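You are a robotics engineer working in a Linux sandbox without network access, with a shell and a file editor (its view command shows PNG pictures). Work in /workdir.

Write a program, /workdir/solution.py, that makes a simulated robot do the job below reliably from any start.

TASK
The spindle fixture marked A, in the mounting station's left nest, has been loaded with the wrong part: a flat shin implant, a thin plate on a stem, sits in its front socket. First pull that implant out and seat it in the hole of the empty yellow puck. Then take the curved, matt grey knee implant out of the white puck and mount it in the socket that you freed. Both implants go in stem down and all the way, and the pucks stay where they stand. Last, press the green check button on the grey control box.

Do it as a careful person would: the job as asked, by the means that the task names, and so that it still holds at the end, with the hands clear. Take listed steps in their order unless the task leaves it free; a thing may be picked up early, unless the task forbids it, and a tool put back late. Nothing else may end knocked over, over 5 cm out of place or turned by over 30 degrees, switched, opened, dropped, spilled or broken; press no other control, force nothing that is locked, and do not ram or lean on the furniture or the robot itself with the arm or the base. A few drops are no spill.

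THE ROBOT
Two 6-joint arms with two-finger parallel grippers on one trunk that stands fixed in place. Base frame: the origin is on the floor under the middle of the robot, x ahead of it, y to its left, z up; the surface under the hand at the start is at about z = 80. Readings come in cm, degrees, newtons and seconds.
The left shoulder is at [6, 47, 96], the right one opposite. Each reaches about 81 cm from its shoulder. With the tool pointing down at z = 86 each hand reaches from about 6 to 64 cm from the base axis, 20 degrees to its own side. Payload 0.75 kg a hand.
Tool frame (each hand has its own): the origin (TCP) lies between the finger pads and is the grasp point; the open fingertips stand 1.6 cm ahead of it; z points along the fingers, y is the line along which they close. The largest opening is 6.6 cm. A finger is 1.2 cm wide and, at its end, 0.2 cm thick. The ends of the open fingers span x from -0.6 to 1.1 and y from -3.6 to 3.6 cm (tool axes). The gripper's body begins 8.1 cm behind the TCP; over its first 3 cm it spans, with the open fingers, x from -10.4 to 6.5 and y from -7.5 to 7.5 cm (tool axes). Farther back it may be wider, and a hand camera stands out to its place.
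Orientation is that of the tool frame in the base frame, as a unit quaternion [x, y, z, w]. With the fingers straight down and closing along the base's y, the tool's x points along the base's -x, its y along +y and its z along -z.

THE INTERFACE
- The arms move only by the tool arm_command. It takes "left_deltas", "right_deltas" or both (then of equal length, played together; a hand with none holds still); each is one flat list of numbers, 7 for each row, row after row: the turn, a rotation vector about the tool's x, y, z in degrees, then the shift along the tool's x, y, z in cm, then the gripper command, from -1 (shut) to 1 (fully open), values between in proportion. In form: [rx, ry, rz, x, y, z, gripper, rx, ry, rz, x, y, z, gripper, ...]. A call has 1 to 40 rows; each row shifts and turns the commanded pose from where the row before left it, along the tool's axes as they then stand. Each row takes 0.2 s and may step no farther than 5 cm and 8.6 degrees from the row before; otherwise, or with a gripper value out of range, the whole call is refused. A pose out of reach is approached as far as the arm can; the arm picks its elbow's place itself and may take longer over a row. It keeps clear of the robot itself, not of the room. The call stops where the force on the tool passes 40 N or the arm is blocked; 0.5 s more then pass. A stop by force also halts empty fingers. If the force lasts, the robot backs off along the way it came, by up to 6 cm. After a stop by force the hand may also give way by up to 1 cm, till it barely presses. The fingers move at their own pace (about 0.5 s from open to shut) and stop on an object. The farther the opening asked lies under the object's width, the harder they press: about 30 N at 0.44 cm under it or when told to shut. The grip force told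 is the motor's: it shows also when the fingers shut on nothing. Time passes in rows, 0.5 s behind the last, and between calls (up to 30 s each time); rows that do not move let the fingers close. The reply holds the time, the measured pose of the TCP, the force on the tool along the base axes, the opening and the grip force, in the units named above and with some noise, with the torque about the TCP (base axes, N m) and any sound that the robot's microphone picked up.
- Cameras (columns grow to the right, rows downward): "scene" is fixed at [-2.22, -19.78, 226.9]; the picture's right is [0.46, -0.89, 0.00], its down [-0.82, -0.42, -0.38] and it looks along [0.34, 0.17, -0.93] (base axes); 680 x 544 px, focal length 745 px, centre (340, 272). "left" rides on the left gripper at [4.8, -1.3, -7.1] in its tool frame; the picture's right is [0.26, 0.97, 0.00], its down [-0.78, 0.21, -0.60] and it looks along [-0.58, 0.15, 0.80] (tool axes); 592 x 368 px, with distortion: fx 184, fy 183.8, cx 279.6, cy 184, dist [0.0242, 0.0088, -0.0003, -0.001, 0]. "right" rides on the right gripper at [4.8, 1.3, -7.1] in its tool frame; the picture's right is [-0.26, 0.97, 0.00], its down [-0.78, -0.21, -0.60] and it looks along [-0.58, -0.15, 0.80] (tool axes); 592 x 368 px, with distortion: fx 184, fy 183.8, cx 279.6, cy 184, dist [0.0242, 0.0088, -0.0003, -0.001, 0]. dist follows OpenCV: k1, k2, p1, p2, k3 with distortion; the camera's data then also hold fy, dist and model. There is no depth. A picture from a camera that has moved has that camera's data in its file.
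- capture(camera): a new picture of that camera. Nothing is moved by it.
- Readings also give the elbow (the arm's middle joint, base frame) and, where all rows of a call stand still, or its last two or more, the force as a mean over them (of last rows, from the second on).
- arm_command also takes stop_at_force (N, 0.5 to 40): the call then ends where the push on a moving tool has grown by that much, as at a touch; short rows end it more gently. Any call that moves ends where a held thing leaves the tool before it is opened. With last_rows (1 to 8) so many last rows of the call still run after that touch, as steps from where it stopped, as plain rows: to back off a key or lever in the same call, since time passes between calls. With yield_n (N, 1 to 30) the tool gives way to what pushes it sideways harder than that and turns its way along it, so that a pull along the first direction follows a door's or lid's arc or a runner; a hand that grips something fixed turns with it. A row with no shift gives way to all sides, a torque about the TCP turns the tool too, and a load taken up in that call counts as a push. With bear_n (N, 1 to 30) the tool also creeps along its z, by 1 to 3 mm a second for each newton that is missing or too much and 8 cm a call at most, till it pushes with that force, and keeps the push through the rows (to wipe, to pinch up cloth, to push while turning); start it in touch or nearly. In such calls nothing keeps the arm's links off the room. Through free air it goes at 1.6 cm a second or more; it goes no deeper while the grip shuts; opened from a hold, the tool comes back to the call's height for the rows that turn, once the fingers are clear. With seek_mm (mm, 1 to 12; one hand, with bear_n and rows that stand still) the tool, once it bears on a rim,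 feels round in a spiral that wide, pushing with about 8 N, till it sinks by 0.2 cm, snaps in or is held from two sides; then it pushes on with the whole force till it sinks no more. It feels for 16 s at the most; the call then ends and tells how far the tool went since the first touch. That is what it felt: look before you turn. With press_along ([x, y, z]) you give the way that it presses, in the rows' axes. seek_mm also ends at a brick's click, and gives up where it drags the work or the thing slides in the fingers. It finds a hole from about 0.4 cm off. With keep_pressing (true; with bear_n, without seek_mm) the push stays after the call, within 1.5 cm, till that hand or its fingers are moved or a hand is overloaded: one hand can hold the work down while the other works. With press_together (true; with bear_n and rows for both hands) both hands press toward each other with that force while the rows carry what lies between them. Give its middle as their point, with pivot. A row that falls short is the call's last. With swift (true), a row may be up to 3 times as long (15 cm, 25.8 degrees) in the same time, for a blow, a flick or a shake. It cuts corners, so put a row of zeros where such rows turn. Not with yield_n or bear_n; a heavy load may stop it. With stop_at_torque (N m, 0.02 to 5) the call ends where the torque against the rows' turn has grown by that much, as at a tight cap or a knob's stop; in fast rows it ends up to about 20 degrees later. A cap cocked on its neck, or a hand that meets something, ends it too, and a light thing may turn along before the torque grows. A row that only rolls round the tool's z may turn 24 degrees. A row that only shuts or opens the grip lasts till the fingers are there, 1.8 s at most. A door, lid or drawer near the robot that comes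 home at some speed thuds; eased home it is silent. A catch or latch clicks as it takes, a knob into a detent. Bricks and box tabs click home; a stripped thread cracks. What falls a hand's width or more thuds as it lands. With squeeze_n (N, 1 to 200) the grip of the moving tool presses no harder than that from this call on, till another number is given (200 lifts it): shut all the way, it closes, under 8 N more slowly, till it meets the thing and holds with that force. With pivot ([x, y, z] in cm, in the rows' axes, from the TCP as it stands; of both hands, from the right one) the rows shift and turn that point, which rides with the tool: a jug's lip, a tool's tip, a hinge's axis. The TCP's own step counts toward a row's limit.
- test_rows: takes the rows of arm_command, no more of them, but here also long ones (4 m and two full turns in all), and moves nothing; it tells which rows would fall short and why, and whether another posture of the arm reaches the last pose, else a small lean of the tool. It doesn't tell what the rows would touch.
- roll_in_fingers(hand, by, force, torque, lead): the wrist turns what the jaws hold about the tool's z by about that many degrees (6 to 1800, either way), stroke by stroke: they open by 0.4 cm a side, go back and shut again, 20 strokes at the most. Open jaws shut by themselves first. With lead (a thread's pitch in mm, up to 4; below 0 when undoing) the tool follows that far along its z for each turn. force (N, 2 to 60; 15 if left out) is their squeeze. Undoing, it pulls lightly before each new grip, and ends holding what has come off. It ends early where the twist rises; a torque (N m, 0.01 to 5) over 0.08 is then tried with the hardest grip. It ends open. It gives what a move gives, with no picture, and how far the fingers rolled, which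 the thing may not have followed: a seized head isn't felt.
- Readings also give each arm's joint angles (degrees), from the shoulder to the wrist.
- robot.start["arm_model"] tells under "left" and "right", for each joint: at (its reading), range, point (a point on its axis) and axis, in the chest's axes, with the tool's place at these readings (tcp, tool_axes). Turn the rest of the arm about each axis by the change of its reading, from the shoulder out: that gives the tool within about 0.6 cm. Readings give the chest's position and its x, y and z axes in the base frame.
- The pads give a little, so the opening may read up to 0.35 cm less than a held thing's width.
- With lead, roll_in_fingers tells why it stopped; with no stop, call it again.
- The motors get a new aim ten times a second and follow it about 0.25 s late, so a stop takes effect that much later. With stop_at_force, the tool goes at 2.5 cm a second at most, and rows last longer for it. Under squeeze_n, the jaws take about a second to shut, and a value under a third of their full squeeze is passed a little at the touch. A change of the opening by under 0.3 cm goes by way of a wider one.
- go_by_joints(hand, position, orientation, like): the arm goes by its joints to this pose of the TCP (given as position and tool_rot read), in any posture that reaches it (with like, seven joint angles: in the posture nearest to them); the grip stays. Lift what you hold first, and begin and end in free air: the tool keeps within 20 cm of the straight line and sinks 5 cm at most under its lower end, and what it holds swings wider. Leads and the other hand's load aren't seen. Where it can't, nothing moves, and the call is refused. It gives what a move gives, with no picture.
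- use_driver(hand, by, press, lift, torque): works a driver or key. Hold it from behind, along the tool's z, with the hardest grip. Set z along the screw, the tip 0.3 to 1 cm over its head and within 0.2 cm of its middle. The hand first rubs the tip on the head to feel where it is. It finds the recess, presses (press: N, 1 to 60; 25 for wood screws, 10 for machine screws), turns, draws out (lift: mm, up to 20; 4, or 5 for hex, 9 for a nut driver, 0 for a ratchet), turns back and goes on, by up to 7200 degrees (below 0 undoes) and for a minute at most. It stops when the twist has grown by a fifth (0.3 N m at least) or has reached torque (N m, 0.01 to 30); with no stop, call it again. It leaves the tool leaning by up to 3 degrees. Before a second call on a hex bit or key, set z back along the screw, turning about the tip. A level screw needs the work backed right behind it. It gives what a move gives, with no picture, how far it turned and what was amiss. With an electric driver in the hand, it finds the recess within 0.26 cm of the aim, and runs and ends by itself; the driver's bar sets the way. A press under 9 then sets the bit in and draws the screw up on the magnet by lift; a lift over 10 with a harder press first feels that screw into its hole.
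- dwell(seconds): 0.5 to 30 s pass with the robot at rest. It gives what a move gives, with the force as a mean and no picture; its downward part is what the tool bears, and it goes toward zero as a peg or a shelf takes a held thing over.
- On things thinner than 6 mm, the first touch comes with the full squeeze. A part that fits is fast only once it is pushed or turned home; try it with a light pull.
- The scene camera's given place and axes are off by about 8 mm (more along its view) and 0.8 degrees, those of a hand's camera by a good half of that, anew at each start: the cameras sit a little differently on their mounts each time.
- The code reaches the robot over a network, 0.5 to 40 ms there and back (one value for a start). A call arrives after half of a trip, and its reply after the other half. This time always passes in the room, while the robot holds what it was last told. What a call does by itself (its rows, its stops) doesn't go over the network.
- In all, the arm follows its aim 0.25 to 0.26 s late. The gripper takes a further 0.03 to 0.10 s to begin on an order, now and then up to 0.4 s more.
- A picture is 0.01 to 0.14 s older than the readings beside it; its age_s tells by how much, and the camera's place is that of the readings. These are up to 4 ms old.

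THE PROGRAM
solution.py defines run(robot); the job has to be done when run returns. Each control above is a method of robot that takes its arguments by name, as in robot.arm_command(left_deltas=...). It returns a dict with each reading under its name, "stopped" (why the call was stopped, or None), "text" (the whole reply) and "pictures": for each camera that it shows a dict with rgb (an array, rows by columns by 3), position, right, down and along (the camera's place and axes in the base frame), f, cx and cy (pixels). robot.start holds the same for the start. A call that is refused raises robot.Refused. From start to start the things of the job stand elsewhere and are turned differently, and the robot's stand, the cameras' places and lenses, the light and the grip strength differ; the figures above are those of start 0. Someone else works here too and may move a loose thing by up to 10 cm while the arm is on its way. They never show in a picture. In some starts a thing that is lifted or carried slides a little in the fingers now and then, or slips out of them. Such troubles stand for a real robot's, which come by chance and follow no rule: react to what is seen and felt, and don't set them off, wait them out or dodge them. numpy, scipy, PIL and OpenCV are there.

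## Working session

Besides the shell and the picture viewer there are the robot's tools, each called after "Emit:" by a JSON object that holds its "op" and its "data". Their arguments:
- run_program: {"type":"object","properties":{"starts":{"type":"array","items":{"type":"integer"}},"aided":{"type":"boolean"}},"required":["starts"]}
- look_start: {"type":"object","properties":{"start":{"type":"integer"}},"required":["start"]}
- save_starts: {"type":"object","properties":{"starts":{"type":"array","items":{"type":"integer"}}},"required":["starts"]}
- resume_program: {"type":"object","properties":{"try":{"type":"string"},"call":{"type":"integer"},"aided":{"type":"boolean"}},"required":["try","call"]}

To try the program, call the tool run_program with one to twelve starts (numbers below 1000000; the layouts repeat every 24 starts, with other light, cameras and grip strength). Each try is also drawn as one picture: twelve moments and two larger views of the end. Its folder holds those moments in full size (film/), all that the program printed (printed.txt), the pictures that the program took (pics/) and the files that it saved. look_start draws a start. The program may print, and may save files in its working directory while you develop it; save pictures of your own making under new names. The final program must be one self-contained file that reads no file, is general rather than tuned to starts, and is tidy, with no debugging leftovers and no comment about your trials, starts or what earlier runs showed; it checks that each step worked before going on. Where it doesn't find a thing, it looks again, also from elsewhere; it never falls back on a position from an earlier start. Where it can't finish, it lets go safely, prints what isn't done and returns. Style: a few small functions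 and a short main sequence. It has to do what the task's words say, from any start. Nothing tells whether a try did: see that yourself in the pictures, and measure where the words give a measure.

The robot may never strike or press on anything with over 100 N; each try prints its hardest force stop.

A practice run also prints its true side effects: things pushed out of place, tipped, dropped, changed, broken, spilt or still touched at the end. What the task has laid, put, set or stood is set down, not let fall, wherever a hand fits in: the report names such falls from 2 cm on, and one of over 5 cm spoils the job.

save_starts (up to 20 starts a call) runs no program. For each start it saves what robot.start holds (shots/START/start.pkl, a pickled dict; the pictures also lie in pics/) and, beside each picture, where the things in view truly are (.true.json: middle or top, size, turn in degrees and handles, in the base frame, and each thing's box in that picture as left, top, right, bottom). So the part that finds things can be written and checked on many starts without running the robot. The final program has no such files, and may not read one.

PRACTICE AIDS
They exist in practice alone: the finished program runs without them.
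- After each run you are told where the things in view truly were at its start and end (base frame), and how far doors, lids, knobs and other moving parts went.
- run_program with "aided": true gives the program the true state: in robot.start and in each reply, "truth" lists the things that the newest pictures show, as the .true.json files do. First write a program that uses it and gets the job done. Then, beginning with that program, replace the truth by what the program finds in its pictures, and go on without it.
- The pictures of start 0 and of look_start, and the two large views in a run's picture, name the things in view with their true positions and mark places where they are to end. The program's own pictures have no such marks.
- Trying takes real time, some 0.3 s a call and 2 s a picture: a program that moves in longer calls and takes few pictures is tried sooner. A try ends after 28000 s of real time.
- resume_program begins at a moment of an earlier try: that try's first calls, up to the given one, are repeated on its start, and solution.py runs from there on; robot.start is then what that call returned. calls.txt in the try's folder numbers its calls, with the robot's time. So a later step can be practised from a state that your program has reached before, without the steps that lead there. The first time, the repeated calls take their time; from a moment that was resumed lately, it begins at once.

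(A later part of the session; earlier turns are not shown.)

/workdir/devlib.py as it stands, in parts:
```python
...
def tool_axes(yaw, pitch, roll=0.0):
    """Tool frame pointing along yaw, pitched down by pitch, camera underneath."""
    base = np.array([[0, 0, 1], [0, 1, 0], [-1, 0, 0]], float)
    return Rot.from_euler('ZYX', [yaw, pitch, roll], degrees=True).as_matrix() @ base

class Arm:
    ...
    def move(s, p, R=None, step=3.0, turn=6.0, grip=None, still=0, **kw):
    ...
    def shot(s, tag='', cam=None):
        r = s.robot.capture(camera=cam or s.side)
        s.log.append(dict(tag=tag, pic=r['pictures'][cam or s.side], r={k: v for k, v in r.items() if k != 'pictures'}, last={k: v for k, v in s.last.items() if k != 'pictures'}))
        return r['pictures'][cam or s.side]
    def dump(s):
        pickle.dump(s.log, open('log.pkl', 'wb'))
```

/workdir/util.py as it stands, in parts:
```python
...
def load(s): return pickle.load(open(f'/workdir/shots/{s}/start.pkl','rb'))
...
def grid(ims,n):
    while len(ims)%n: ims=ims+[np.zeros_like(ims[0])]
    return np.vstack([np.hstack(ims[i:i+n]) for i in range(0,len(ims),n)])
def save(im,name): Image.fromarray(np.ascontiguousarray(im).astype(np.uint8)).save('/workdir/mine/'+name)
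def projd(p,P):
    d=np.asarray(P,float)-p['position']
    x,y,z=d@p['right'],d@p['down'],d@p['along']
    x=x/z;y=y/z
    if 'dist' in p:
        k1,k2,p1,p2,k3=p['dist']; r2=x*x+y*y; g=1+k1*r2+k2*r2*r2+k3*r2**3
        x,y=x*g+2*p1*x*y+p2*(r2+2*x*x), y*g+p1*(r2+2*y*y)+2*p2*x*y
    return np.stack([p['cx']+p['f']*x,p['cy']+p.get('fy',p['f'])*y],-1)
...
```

Emit:
{"op": "run_program", "data": {"starts": [0], "aided": true}}

```text
start 0: the program ran to its end; ended at 45 s after 88 calls; force stops 0; side effects: none; picture: runs/005_start0/film.png
truly, at the start (base frame, cm): flat shin implant middle [69.4, -19.0, 105.6], turned -90.0 degrees; yellow puck socket top [42.9, -35.6, 82.0], turned 23.0 degrees; matt knee implant middle [44.0, -11.0, 85.9], turned -90.0 degrees; fixture A socket 1 top [69.5, -19.0, 103.0], turned -90.0 degrees; check button middle [61.7, 35.0, 86.8], slid to -0.0 (shut 0.0, open 0.5); carrier puck middle [42.9, -35.6, 82.3], turned 23.0 degrees; emergency stop button middle [62.7, 52.8, 88.7], slid to 0.0 (shut 0.0, open 0.9); nest selector switch middle [62.0, 46.5, 87.1], turned to -40.0 degrees (shut -40.0, open 40.0); turn button middle [61.7, 40.5, 86.8], slid to -0.0 (shut 0.0, open 0.5)
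truly, at the end (base frame, cm): flat shin implant middle [69.4, -19.0, 105.6], turned -90.0 degrees; matt knee implant middle [44.0, -11.0, 85.9], turned -90.0 degrees; fixture A socket 1 top [69.5, -19.0, 103.0], turned -90.0 degrees; check button middle [61.7, 35.0, 86.8], slid to -0.0 (shut 0.0, open 0.5); spindle fixture middle [75.0, -19.0, 119.0], turned -90.0 degrees; left turning nest middle [75.0, -19.0, 95.9], turned to -0.0 degrees (shut 0.0, open 360.0); carrier puck middle [42.9, -35.6, 82.3], turned 23.0 degrees; catch tray middle [60.5, -20.0, 80.7], turned -90.0 degrees; carrier puck middle [44.0, -11.0, 82.3], turned -90.0 degrees; right turning nest middle [75.0, -51.0, 95.9], turned to 0.0 degrees (shut 0.0, open 360.0); catch tray middle [60.5, -52.0, 80.7], turned -90.0 degrees; emergency stop button middle [62.7, 52.8, 88.7], slid to 0.0 (shut 0.0, open 0.9); nest selector switch middle [62.0, 46.5, 87.1], turned to -40.0 degrees (shut -40.0, open 40.0); turn button middle [61.7, 40.5, 86.8], slid to -0.0 (shut 0.0, open 0.5); middle table drawer middle [47.0, -24.3, 66.5], slid to 0.0 (shut 0.0, open 38.0)
truly, parts that move: check button slides from 0 (shut) to 5 (open) mm: -0 at the start, -0 to -0 on the way, -0 at the end; emergency stop button slides from 0 (shut) to 9 (open) mm: 0 at the start, 0 to 0 on the way, 0 at the end; nest selector switch turns from -40 (shut) to 40 (open) degrees: -40 at the start, -40 to -40 on the way, -40 at the end; turn button slides from 0 (shut) to 5 (open) mm: -0 at the start, -0 to -0 on the way, -0 at the end; left turning nest turns from 0 (shut) to 360 (open) degrees: -0 at the start, -0 to -0 on the way, -0 at the end; right turning nest turns from 0 (shut) to 360 (open) degrees: 0 at the start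, 0 to 0 on the way, 0 at the end; middle table drawer slides from 0 (shut) to 380 (open) mm: 0 at the start, 0 to 0 on the way, 0 at the end
is at the shoulder); short by 1.9 cm and 3.0 degrees; another posture of the arm reaches the last pose)
[36, -44, 85.6] -15 right hand would fall short: row 11, 12 (row 11: joint 6 at its end (1 is at the shoulder); short by 1.1 cm and 1.0 degrees; another posture of the arm reaches the last pose)
[36, -44, 85.6] 0 right hand would fall short: row 11, 12 (row 11: joint 6 at its end (1 is at the shoulder); short by 3.0 cm and 2.0 degrees; no clear posture reaches the last pose from here; it does with the tool turned by [-3.0, 0.0, -15.0] degr
[36, -44, 85.6] 15 right hand would fall short: row 9, 10, 11, 12 (row 9: joint 6 at its end (1 is at the shoulder); short by 1.6 cm and 1.0 degrees; no clear posture reaches the last pose from here; it does with the tool turned by [-5.0, 10.0, -10.
[36, -44, 85.6] 30 right hand would fall short: row 7, 8, 9, 10, 11, 12 (row 7: joint 4, 6 at its end (1 is at the shoulder); short by 1.0 cm and 2.0 degrees; another posture of the arm reaches the last pose)
[48.8, -37.8, 85.6] -15 every row is in reach
[48.8, -37.8, 85.6] 0 every row is in reach
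[48.8, -37.8, 85.6] 15 right hand would fall short: row 9 (row 9: joint 6 at its end (1 is at the shoulder); short by 3.2 cm and 3.0 degrees; another posture of the arm reaches the last pose)
[48.8, -37.8, 85.6] 30 right hand would fall short: row 7, 8, 9, 10 (row 7: joint 4, 6 at its end (1 is at the shoulder); short by 3.1 cm and 4.0 degrees; another posture of the arm reaches the last pose)
[35, -22, 85.6] -15 every row is in reach
[35, -22, 85.6] 0 every row is in reach
[35, -22, 85.6] 15 every row is in reach
[35, -22, 85.6] 30 right hand would fall short: row 11 (row 11: joint 6 at its end (1 is at the shoulder); short by 2.9 cm and 3.0 degrees; another posture of the arm reaches the last pose)
[44, -6, 88] -15 every row is in reach
[44, -6, 88] 0 every row is in reach
[44, -6, 88] 15 every row is in reach
[44, -6, 88] 30 every row is in reach
[74.5, -24, 110] -15 every row is in reach
[74.5, -24, 110] 0 every row is in reach
[74.5, -24, 110] 15 every row is in reach
[74.5, -24, 110] 30 every row is in reach
[69.5, -14, 110] -15 right hand would fall short: row 8 (row 8: the arm is stretched; short by 0.8 cm and 1.0 degrees; no clear posture reaches the last pose from here; it does with the tool turned by [6.0, -2.0, 29.0] degrees about the base axes)
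[69.5, -14, 110] 0 every row is in reach
[69.5, -14, 110] 15 every row is in reach
[69.5, -14, 110] 30 every row is in reach
```

```bash
cd /workdir; head -60 runs/005_start0/printed.txt | cut -c1-260; python3 -c "
from util import *
L=pickle.load(open('runs/005_start0/log.pkl','rb'))
print([l['tag'] for l in L])
save(grid([cv2.resize((255*(l['pic']['rgb']/255)**0.6).astype(np.uint8),None,fx=1.5,fy=1.5,interpolation=cv2.INTER_CUBIC) for l in [L[4],L[7],L[8],L[9]]],2),'a.png')
print(L[4]['r']['truth'])
"
```

```text
 t 2.8 cmd [ 50. -25. 112.] err [-0.52 -0.06 -0.36] [-0.3  0.9 -0.2] F [-7.0, -5.9, -2.5] gap 6.59 0.1 q [39.9, -2.5, 0.0, 100.8, -53.2, 43.8, 67.2] 
 t 4.3 cmd [ 62. -19. 107.] err [-0.58  0.03 -0.41] [-0.6  1.1  0.4] F [-14.1, -10.1, -0.8] gap 6.59 0.0 q [37.6, 23.0, 0.0, 84.8, -86.9, 35.7, 97.5] 
[0, 0, 0.3]
  moved [0.19 0.12 0.11] err [-0.39  0.15 -0.6 ] [-0.6  0.8  0.4] [-14.6, -10.1, -0.6] [37.6, 23.3, 0.0, 84.2, -87.1, 35.8, 97.5]
  moved [0. 0. 0.] err [-0.39  0.15 -0.9 ] [-0.6  1.   0.4] [-13.4, -10.0, -3.0] [37.6, 23.3, 0.0, 84.1, -86.6, 35.8, 97.0]
  moved [0.07 0.08 0.33] err [-0.32  0.23 -0.87] [-0.7  1.   0.5] [-12.1, -10.2, -2.0] [37.6, 23.3, 0.0, 83.4, -85.6, 35.8, 95.8]
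  moved [0.06 0.01 0.11] err [-0.26  0.24 -1.06] [-0.7  1.1  0.5] [-9.2, -7.9, -2.2] [37.6, 23.3, 0.0, 83.1, -85.1, 35.8, 95.2]
  moved [0.01 0.   0.05] err [-0.25  0.24 -1.31] [-0.9  1.3  0.4] [-10.5, -8.6, -2.6] [37.6, 23.3, 0.0, 82.8, -84.3, 35.9, 94.2]
  moved [ 0.04 -0.02  0.21] err [-0.21  0.22 -1.4 ] [-0.9  1.4  0.4] [-9.8, -7.7, -4.1] [37.6, 23.3, 0.0, 82.4, -83.6, 36.0, 93.4]
[0, 0, -0.3]
  moved [0.02 0.01 0.09] err [-0.19  0.23 -1.01] [-0.8  1.2  0.3] [-5.4, -5.2, 0.2] [37.6, 23.3, 0.0, 82.4, -83.9, 36.0, 93.7]
  moved [0.03 0.02 0.11] err [-0.16  0.25 -0.6 ] [-0.5  0.8  0.2] [-1.5, -1.5, 2.3] [37.6, 23.4, 0.0, 82.4, -84.5, 36.0, 94.5]
  moved [ 0.02 -0.01  0.03] err [-0.14  0.24 -0.27] [-0.3  0.5  0.2] [3.8, 3.6, 4.4] [37.6, 23.4, 0.0, 82.5, -85.3, 36.0, 95.5]
  moved [ 0.   -0.03 -0.11] err [-0.14  0.21 -0.08] [-0.2  0.3  0.1] [-0.5, 0.5, 4.2] [37.6, 23.4, 0.0, 82.8, -85.9, 36.0, 96.2]
  moved [ 0.04  0.   -0.18] err [-0.1   0.21  0.04] [-0.1  0.2  0.1] [1.0, 1.7, 5.8] [37.6, 23.5, 0.0, 83.0, -86.7, 36.0, 97.2]
  moved [-0.03 -0.03 -0.3 ] err [-0.13  0.18  0.04] [-0.1  0.2  0.1] [1.4, 2.7, 5.8] [37.6, 23.7, 0.0, 83.4, -87.4, 36.0, 98.1]
[0, 0.3, 0]
  moved [ 0.    0.1  -0.41] err [-0.13 -0.02 -0.37] [-0.4  0.6  0.1] [-9.8, -8.5, 0.3] [37.6, 24.0, 0.0, 83.5, -87.2, 36.0, 97.9]
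  moved [-0.11  0.26 -0.17] err [-0.24 -0.06 -0.54] [-0.5  0.8  0.2] [-13.2, -13.2, -2.0] [38.0, 24.3, 0.0, 83.2, -86.9, 36.4, 97.6]
  moved [ 0.01  0.31 -0.04] err [-0.23 -0.05 -0.58] [-0.4  0.8  0.1] [-14.5, -12.7, -1.7] [38.3, 24.7, 0.0, 82.7, -86.6, 36.7, 97.4]
  moved [-0.04  0.23 -0.03] err [-0.27 -0.12 -0.61] [-0.5  0.8  0.2] [-13.3, -12.1, -1.6] [38.5, 24.9, 0.0, 82.4, -86.4, 36.9, 97.2]
  moved [ 0.02  0.31 -0.11] err [-0.25 -0.11 -0.72] [-0.5  0.8  0.2] [-12.9, -12.7, -1.2] [38.8, 25.3, 0.0, 81.8, -86.1, 37.2, 97.0]
  moved [0.09 0.33 0.06] err [-0.16 -0.08 -0.66] [-0.5  0.8  0.2] [-13.6, -13.3, -0.4] [39.1, 25.8, 0.0, 80.9, -85.7, 37.4, 96.5]
[0, -0.3, 0]
  moved [0.01 0.02 0.01] err [-0.15  0.24 -0.65] [-0.5  0.8  0.2] [-3.3, -1.2, 1.1] [39.1, 25.8, 0.0, 80.9, -85.6, 37.4, 96.5]
  moved [ 0.1  -0.2  -0.06] err [-0.05  0.34 -0.71] [-0.6  0.7  0.2] [4.3, 5.5, 4.3] [38.8, 25.8, 0.0, 81.0, -85.9, 37.2, 96.7]
  moved [ 0.08 -0.21 -0.24] err [ 0.03  0.43 -0.95] [-0.6  0.8  0.2] [5.6, 6.7, 2.7] [38.6, 25.8, 0.0, 81.4, -86.3, 37.0, 97.0]
  moved [-0.01 -0.34 -0.62] err [ 0.02  0.39 -1.57] [-1.1  1.4  0.1] [10.9, 9.9, 0.2] [38.2, 25.8, 0.0, 82.3, -86.7, 36.6, 97.3]
  moved [ 0.01 -0.19 -0.35] err [ 0.03  0.5  -1.92] [-1.3  1.5  0.2] [12.4, 10.2, 0.1] [38.0, 25.8, 0.0, 83.0, -87.2, 36.4, 97.9]
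  moved [ 0.09 -0.33 -0.32] err [ 0.12  0.47 -2.24] [-1.3  1.8  0.2] [12.9, 11.7, -0.2] [37.7, 25.8, 0.0, 83.5, -87.7, 36.0, 98.4]
[0.3, 0, 0]
  moved [ 0.14 -0.19  0.02] err [-0.04  0.28 -2.22] [-1.4  1.9  0.2] [-6.5, -2.4, -5.4] [37.3, 25.8, 0.0, 83.4, -87.4, 35.7, 97.8]
  moved [ 0.25 -0.08  0.41] err [-0.09  0.2  -1.81] [-1.2  1.5  0.2] [-10.0, -5.0, -4.6] [37.1, 25.7, 0.0, 82.8, -87.2, 35.5, 97.6]
  moved [ 0.25 -0.06  0.49] err [-0.14  0.14 -1.32] [-0.9  1.2  0.2] [-11.9, -8.3, -2.6] [36.9, 25.7, 0.0, 82.0, -86.8, 35.3, 97.0]
  moved [0.19 0.03 0.65] err [-0.25  0.17 -0.67] [-0.6  0.8  0.2] [-15.4, -9.9, -1.6] [36.7, 25.7, 0.0, 81.1, -86.2, 35.2, 96.3]
  moved [0.26 0.02 0.03] err [-0.29  0.19 -0.64] [-0.6  0.8  0.2] [-16.4, -10.3, -0.7] [36.6, 26.1, 0.0, 80.4, -85.8, 35.1, 95.7]
  moved [0.3  0.05 0.05] err [-0.29  0.24 -0.59] [-0.6  0.8  0.2] [-15.9, -10.6, -1.3] [36.4, 26.6, 0.0, 79.5, -85.3, 35.0, 95.0]
[-0.3, 0, 0]
  moved [0.02 0.   0.04] err [ 0.03  0.24 -0.55] [-0.4  0.6  0.1] [5.4, 3.1, 4.1] [36.4, 26.6, 0.0, 79.5, -85.6, 35.0, 95.4]
  moved [-0.19  0.   -0.6 ] err [ 0.14  0.24 -1.15] [-0.7  1.1  0.2] [9.9, 5.3, 2.2] [36.5, 26.6, 0.0, 80.3, -85.9, 35.0, 95.9]
  moved [-0.24  0.04 -0.46] err [ 0.2   0.28 -1.61] [-1.   1.4  0.1] [11.8, 7.1, 0.7] [36.7, 26.6, 0.0, 81.0, -86.2, 35.2, 96.3]
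  moved [-0.25  0.01 -0.53] err [ 0.25  0.29 -2.14] [-1.2  1.8  0.1] [15.4, 9.7, -0.3] [36.9, 26.6, 0.0, 81.8, -86.5, 35.4, 96.8]
  moved [-0.2   0.02 -0.35] err [ 0.35  0.31 -2.49] [-1.5  2.1  0. ] [17.4, 11.0, -1.7] [37.1, 26.6, 0.0, 82.4, -86.9, 35.5, 97.3]
  moved [-0.24 -0.07 -0.19] err [ 0.41  0.24 -2.68] [-1.6  2.2  0.2] [18.4, 13.1, -3.6] [37.2, 26.2, 0.0, 83.3, -87.4, 35.6, 97.9]
dwell t 34.9 cmd [ 62. -19. 107.] err [ 0.31  0.23 -2.6 ] [-1.6  2.2  0.2] F [15.2, 9.2, -2.2] gap 6.59 0.1 q [37.3, 26.0, 0.0, 83.5, -87.4, 35.7, 97.9] 
 t 36.4 cmd [ 62. -19. 107.] err [ 0.28  0.29 -2.45] [-1.5  1.8  0.1] F [15.2, 9.6, -1.8] gap 5.0 0.0 q [37.4, 26.0, 0.0, 83.6, -88.1, 35.8, 98.6] 
 t 38.0 cmd [ 62. -19. 107.] err [ 0.25  0.25 -2.54] [-1.3  2.   0. ] F [11.4, 8.1, -3.6] gap 3.32 0.1 q [37.4, 25.9, 0.0, 83.6, -87.6, 35.9, 98.4] 
 t 39.6 cmd [ 62. -19. 107.] err [ 0.24  0.23 -2.51] [-1.5  2.1  0. ] F [6.2, 3.0, -4.0] gap 1.29 0.0 q [37.4, 25.9, 0.0, 83.6, -87.5, 35.9, 98.1] 
 t 41.0 cmd [ 62. -19. 107.] err [ 0.25  0.25 -2.33] [-1.4  1.7  0.1] F [11.8, 8.0, -1.2] gap 0.0 23.7 q [37.4, 25.9, 0.0, 83.6, -88.3, 36.0, 98.9] 
 t 42.8 cmd [ 62. -19. 107.] err [ 0.22  0.24 -2.35] [-1.3  1.7  0. ] F [12.5, 8.2, -2.8] gap 6.61 0.1 q [37.4, 25.8, 0.0, 83.7, -88.1, 36.0, 98.9] 
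 t 44.3 cmd [ 50. -25. 112.] err [ 0.46  0.53 -1.58] [-1.1  1.1  0.3] F [14.1, 8.9, 2.1] gap 6.61 0.0 q [39.6, 0.0, 0.0, 100.1, -54.5, 42.6, 67.9] 
{'stopped': None, 'text': 'every row is in reach', 'every row is in reach': '', 'truth': [{'name': 'flat shin implant', 'centre': [69.4, -19.0, 105.6], 'size': [7.0, 4.3, 5.2], 'yaw': -90.0, 'tilt': 0, 'foot_top_z': [103.0, 108.2]}, {'name': 'yellow puck socke
[34.4, -26.9, 85.6] -15 every row is in reach
[34.4, -26.9, 85.6] 0 every row is in reach
[34.4, -26.9, 85.6] 15 right hand would fall short: row 11 (row 11: joint 6 at its end (1 is at the shoulder); short by 2.5 cm and 2.0 degrees; another posture of the arm reaches the last pose)
[34.4, -26.9, 85.6] 30 right hand would fall short: row 10, 11 (row 10: joint 6 at its end (1 is at the shoulder); short by 2.5 cm and 3.0 degrees; another posture of the arm reaches the last pose)
[41.9, -43.6, 85.6] -15 right hand would fall short: row 12 (row 12: joint 6 at its end (1 is at the shoulder); short by 2.0 cm and 1.0 degrees; another posture of the arm reaches the last pose)
[41.9, -43.6, 85.6] 0 right hand would fall short: row 11, 12 (row 11: joint 6 at its end (1 is at the shoulder); short by 1.8 cm and 1.0 degrees; another posture of the arm reaches the last pose)
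[41.9, -43.6, 85.6] 15 right hand would fall short: row 9, 10, 11, 12 (row 9: joint 6 at its end (1 is at the shoulder); short by 2.0 cm and 2.0 degrees; another posture of the arm reaches the last pose)
[41.9, -43.6, 85.6] 30 right hand would fall short: row 7, 8, 9, 10, 11, 12 (row 7: joint 4, 6 at its end (1 is at the shoulder); short by 1.9 cm and 3.0 degrees; another posture of the arm reaches the last pose)
['[0, 0, 0.3]', '[0, 0, -0.3]', '[0, 0.3, 0]', '[0, -0.3, 0]', '[0.3, 0, 0]', '[-0.3, 0, 0]', 'g0.5', 'g0', 'g-0.6', 'g-1']
[{'name': 'flat shin implant', 'centre': [69.4, -19.0, 105.6], 'size': [7.0, 4.3, 5.2], 'yaw': -90.0, 'tilt': 0, 'foot_top_z': [103.0, 108.2]}, {'name': 'yellow puck socket', 'top': [42.9, -35.6, 82.0], 'size': [1.4, 1.4], 'yaw': 23.0}, {'name': 'matt knee implant', 'centre': [44.0, -11.0, 85.9], 'size': [6.0, 5.7, 7.8], 'yaw': -90.0, 'tilt': 0, 'foot_top_z': [82.0, 89.8]}, {'name': 'fixture A socket 1', 'top': [69.5, -19.0, 103.0], 'size': [1.4, 1.4], 'yaw': -90.0}, {'name': 'check button', 'centre': [61.7, 35.0, 86.8], 'handles': [[61.7, 35.0, 87.4]], 'moves': 'slides', 'axis': [0.0, 0.0, -1.0], 'now': -0.0, 'shut_open': [0.0, 0.5]}, {'name': 'left turning nest', 'centre': [75.0, -19.0, 95.9], 'moves': 'turns', 'axis': [0.0, 0.0, 1.0], 'pivot': [75.0, -19.0, 98.0], 'now': -0.0, 'shut_open': [0.0, 360.0]}, {'name': 'spindle fixture', 'centre': [75.0, -19.0, 119.0], 'size': [13.6, 13.6, 42.0], 'yaw': -90.0, 'tilt': 0, 'foot_top_z': [98.0, 140.0]}, {'name': 'catch tray', 'centre': [60.5, -20.0, 80.7], 'size': [12.5, 10.0, 1.4], 'yaw': -90.0, 'tilt': 0, 'foot_top_z': [80.0, 81.4]}, {'name': 'carrier puck', 'centre': [44.0, -11.0, 82.3], 'size': [9.2, 9.2, 4.6], 'yaw': -90.0, 'tilt': 0, 'foot_top_z': [80.0, 84.6]}, {'name': 'right turning nest',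 'centre': [75.0, -51.0, 95.9], 'moves': 'turns', 'axis': [0.0, 0.0, 1.0], 'pivot': [75.0, -51.0, 98.0], 'now': 0.0, 'shut_open': [0.0, 360.0]}, {'name': 'carrier puck', 'centre': [42.9, -35.6, 82.3], 'size': [9.2, 9.2, 4.6], 'yaw': 23.0, 'tilt': 0, 'foot_top_z': [80.0, 84.6]}, {'name': 'spindle fixture', 'centre': [86.5, 11.0, 101.0], 'size': [13.6, 13.6, 42.0], 'yaw': -70.0, 'tilt': 0, 'foot_top_z': [80.0, 122.0]}, {'name': 'catch tray', 'centre': [60.5, -52.0, 80.7], 'size': [12.5, 10.0, 1.4], 'yaw': -90.0, 'tilt': 0, 'foot_top_z': [80.0, 81.4]}, {'name': 'emergency stop button', 'centre': [62.7, 52.8, 88.7], 'handles': [[62.7, 52.8, 89.3]], 'moves': 'slides', 'axis': [0.0, 0.0, -1.0], 'now': 0.0, 'shut_open': [0.0, 0.9]}, {'name': 'nest selector switch', 'centre': [62.0, 46.5, 87.1], 'handles': [[62.0, 46.5, 87.8]], 'moves': 'turns', 'axis': [0.0, 0.0, -1.0], 'pivot': [62.0, 46.5, 86.1], 'now': -40.0, 'shut_open': [-40.0, 40.0]}, {'name': 'socket tray', 'centre': [66.5, 14.0, 81.7], 'size': [26.0, 17.5, 3.4], 'yaw': -90.0, 'tilt': 0, 'foot_top_z': [80.0, 83.4]}]
```

View /workdir/mine/a.png

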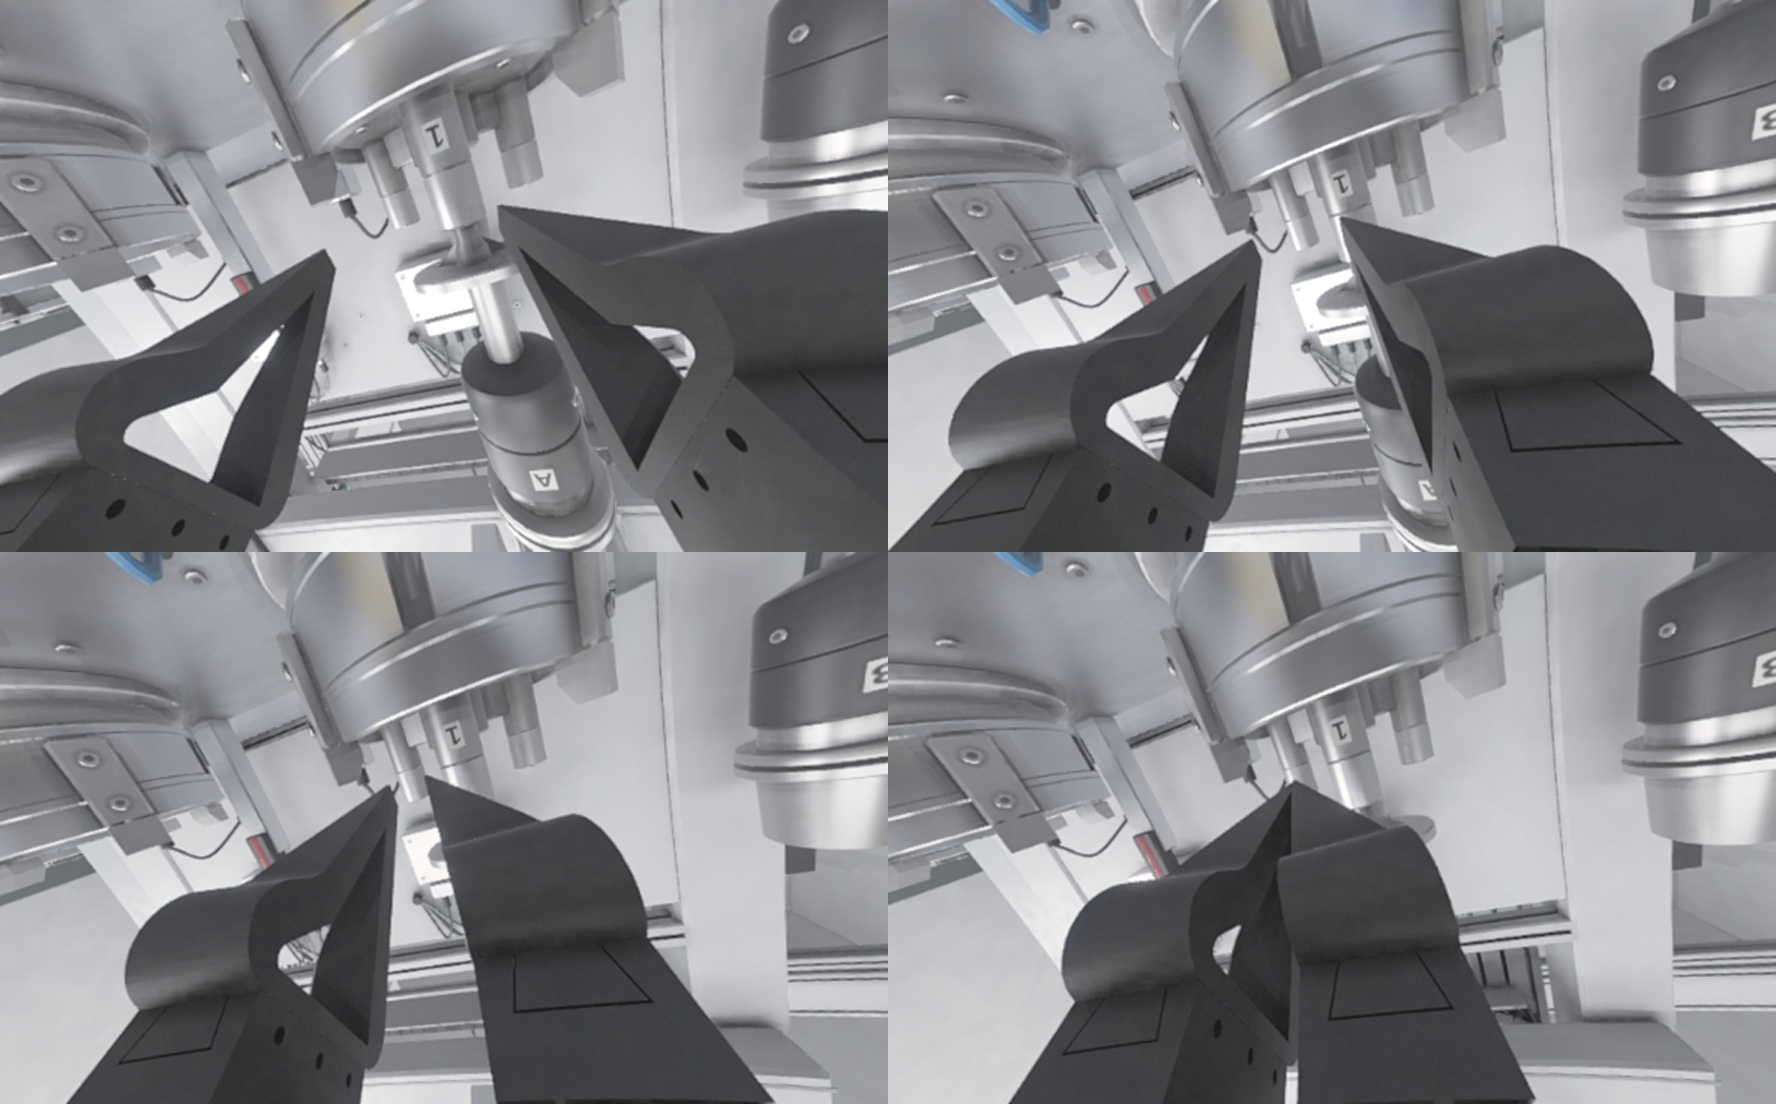

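```bash
cd /workdir; python3 -c "
from util import *
from scipy.spatial.transform import Rotation as Rot
L=pickle.load(open('runs/005_start0/log.pkl','rb'))
ims=[]
for i,sg in [(4,-1),(4,1),(7,-1),(8,-1)]:
    l=L[i]; p=l['pic']; R=Rot.from_quat(l['last']['right_tool_rot']).as_matrix(); t=np.array(l['last']['right_position']); g=l['last']['right_finger_gap']
    print(R.T@(p['position']-t), R.T@p['right'],R.T@p['down'],R.T@p['along'])
    k=70
    z,x=np.meshgrid(np.arange(-8*k,4*k)/k,np.arange(-3*k,4*k)/k)
    P=np.stack([x,0*x+sg*g/2,z],-1)@R.T+t
    m=projd(p,P).astype(np.float32)
    im=cv2.remap((255*(p['rgb']/255)**0.6).astype(np.uint8),m[...,0],m[...,1],cv2.INTER_CUBIC)
    for a in range(12):
        for b in range(7): cv2.circle(im,(a*k,b*k),5 if (a,b)==(8,3) else 2,(255,0,0),-1)
    ims.append(im)
save(grid(ims,2),'a.png')
"
```

```text
[ 4.80579762  1.32836931 -7.12482591] [-0.25533615  0.9667956  -0.00098883] [-0.77481933 -0.20523509 -0.59797474] [-0.57833149 -0.15191837  0.80152123]
[ 4.80579762  1.32836931 -7.12482591] [-0.25533615  0.9667956  -0.00098883] [-0.77481933 -0.20523509 -0.59797474] [-0.57833149 -0.15191837  0.80152123]
[ 4.8017808   1.31162173 -7.1898435 ] [-2.55354430e-01  9.66843387e-01 -3.15055503e-04] [-0.77662723 -0.2053584  -0.59548504] [-0.57577613 -0.15184795  0.80342043]
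[ 4.81278459  1.31226452 -7.19216006] [-2.54975729e-01  9.66902068e-01 -3.73181138e-04] [-0.77601627 -0.20480581 -0.59661402] [-0.57688985 -0.15175182  0.80258543]
```

View /workdir/mine/a.png

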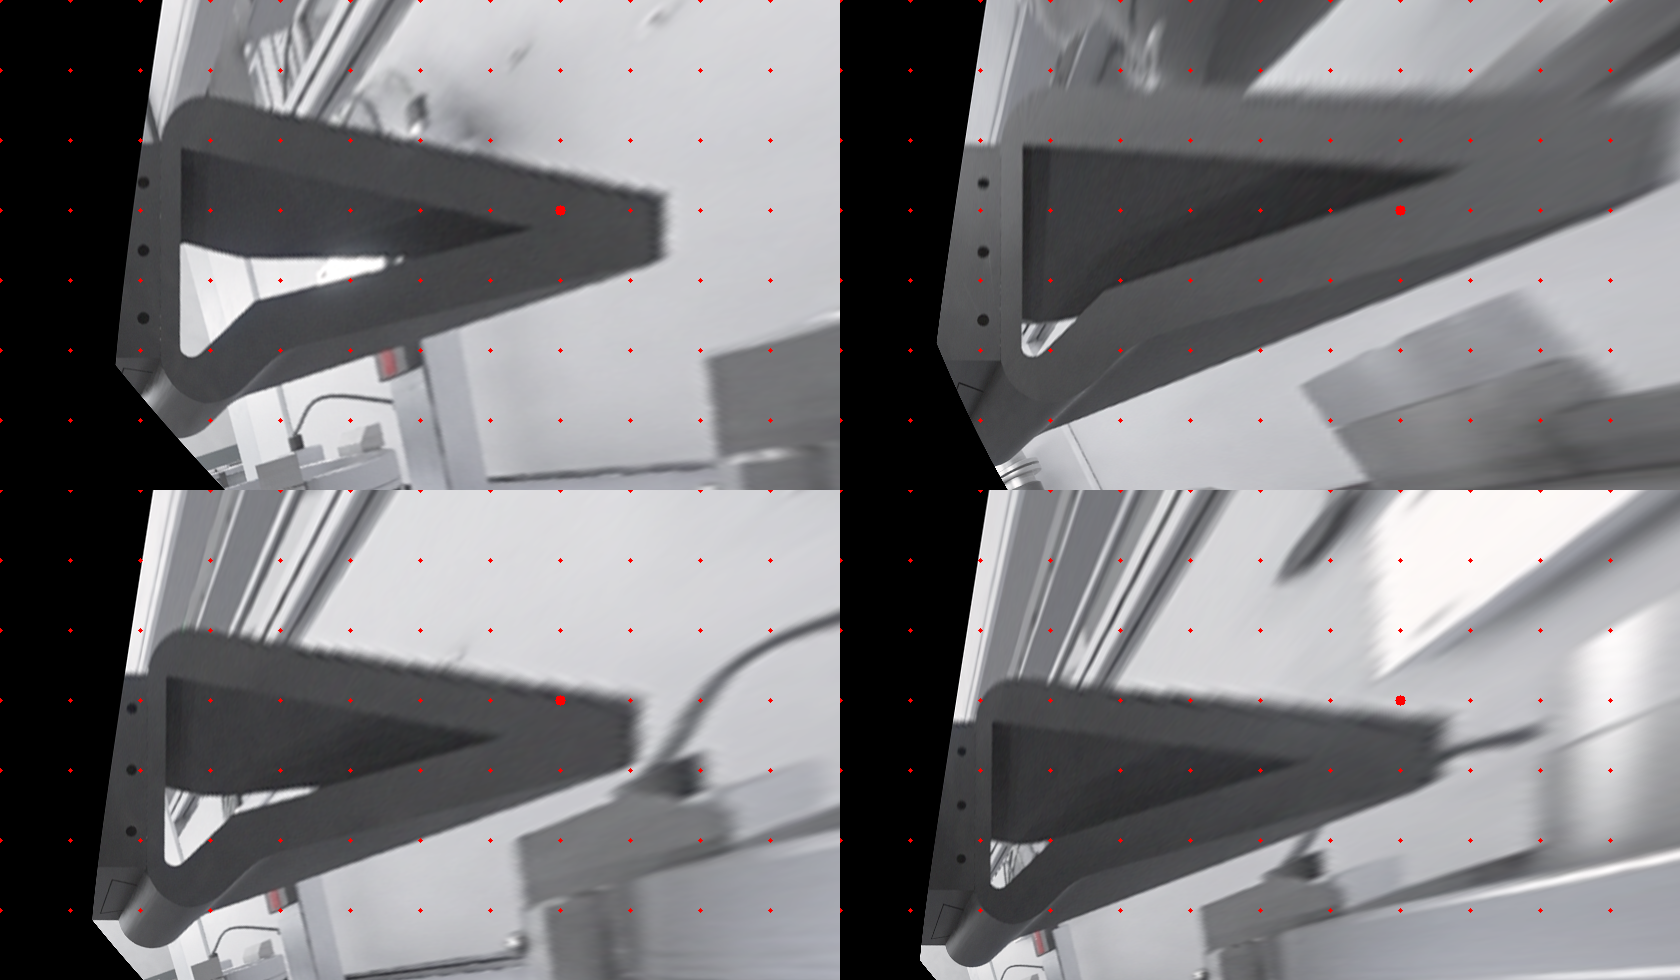

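```bash
cd /workdir; cat >> devlib.py <<'E'

def kinematics(model, chest, angles):
    """TCP position, tool axes and Jacobian (cm and degrees per degree) at these joint readings."""
    R, t, axes, points = np.eye(3), np.array(chest, float), [], []
    for at, q, point, axis in zip(model['at'], angles, np.array(model['point']), np.array(model['axis'])):
        if axis.any():
            axes.append(R @ axis); points.append(R @ point + t)
            turn = Rot.from_rotvec(np.radians(q - at) * axis).as_matrix()
            R, t = R @ turn, t + R @ (point - turn @ point)
    tcp = R @ model['tcp'] + t
    J = np.vstack([np.radians(np.cross(axes, tcp - np.array(points))).T, np.transpose(axes)])
    return tcp, R @ np.array(model['tool_axes']).T, J
E
cat > exp.py <<'E'
def run(robot):
    np.set_printoptions(suppress=True, linewidth=200)
    a = Arm(robot, 'right'); rng=np.random.default_rng(0)
    model=robot.start['arm_model']['right']
    a.p = np.array([30, -47, 116.]); a.R = tool_axes(0, 90)
    data=[]
    def rec(tag): data.append(dict(tag=tag,p=a.p.copy(),R=a.R.copy(),r={k:v for k,v in a.last.items() if k not in('pictures','truth','text')}))
    def wiggle(tag,p,R,n=24):
        a.move(p,R); rec(tag); a.shot(tag)
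        J=kinematics(model,[0,0,96],a.last['right_joint angles'])[2]
        q=np.zeros(6); s=rng.choice([-1,1],6); lim=np.array([1.2,2,2,2,2,2])
        for i in range(n):
            q=q+s*rng.uniform(0.2,0.9,6)
            s=np.where(q>lim,-1,np.where(q<-lim,1,s))
            d=J@q
            a.move(p+d[:3],Rot.from_rotvec(np.radians(d[3:])).as_matrix()@R); rec(tag)
            if i%4==3: a.shot(tag)
    a.move([50, -25, 112], tool_axes(0, 30)); a.shot('fix')
    a.move([56, -19, 110], tool_axes(0, 15)); a.shot('fix')
    wiggle('fix',np.array([62, -19, 108.5]), tool_axes(0, 15))
    for p,y,t in [([64,-19,108],0,10),([64,-19,110],0,15),([63,-19,113],0,25),([64,-20,113],15,22),([62,-23,113],25,28),([62,-16,109],-10,10)]:
        a.move(p,tool_axes(y,t)); a.shot('fix')
    a.move([50, -20, 110], tool_axes(0, 25)); a.shot('fix')
    a.move([34, -11, 100], tool_axes(0, 35)); a.shot('knee')
    wiggle('knee',np.array([35, -11, 91.]), tool_axes(0, 20))
    for p,y,t in [([37,-11,89],0,20),([38,-11,92],0,35),([40,-11,95],0,50),([44,-11,96],0,75),([37,-14,89],20,22),([38,-8,89],-25,20),([40,-4,89],-50,20),([44,-3,88],-85,20)]:
        a.move(p,tool_axes(y,t)); a.shot('knee')
    a.move([38, -11, 100], tool_axes(-20, 30))
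    a.move([35, -30, 100], tool_axes(-20, 30)); a.shot('puck')
    wiggle('puck',np.array([39, -34, 92.]), tool_axes(-20, 15))
    a.move([42.9,-35.6,90], tool_axes(-20, 15)); a.shot('puck')
    a.dump(); pickle.dump(data,open('data.pkl','wb'))
E
cat devlib.py exp.py > solution.py
```

```text
(no output)
```

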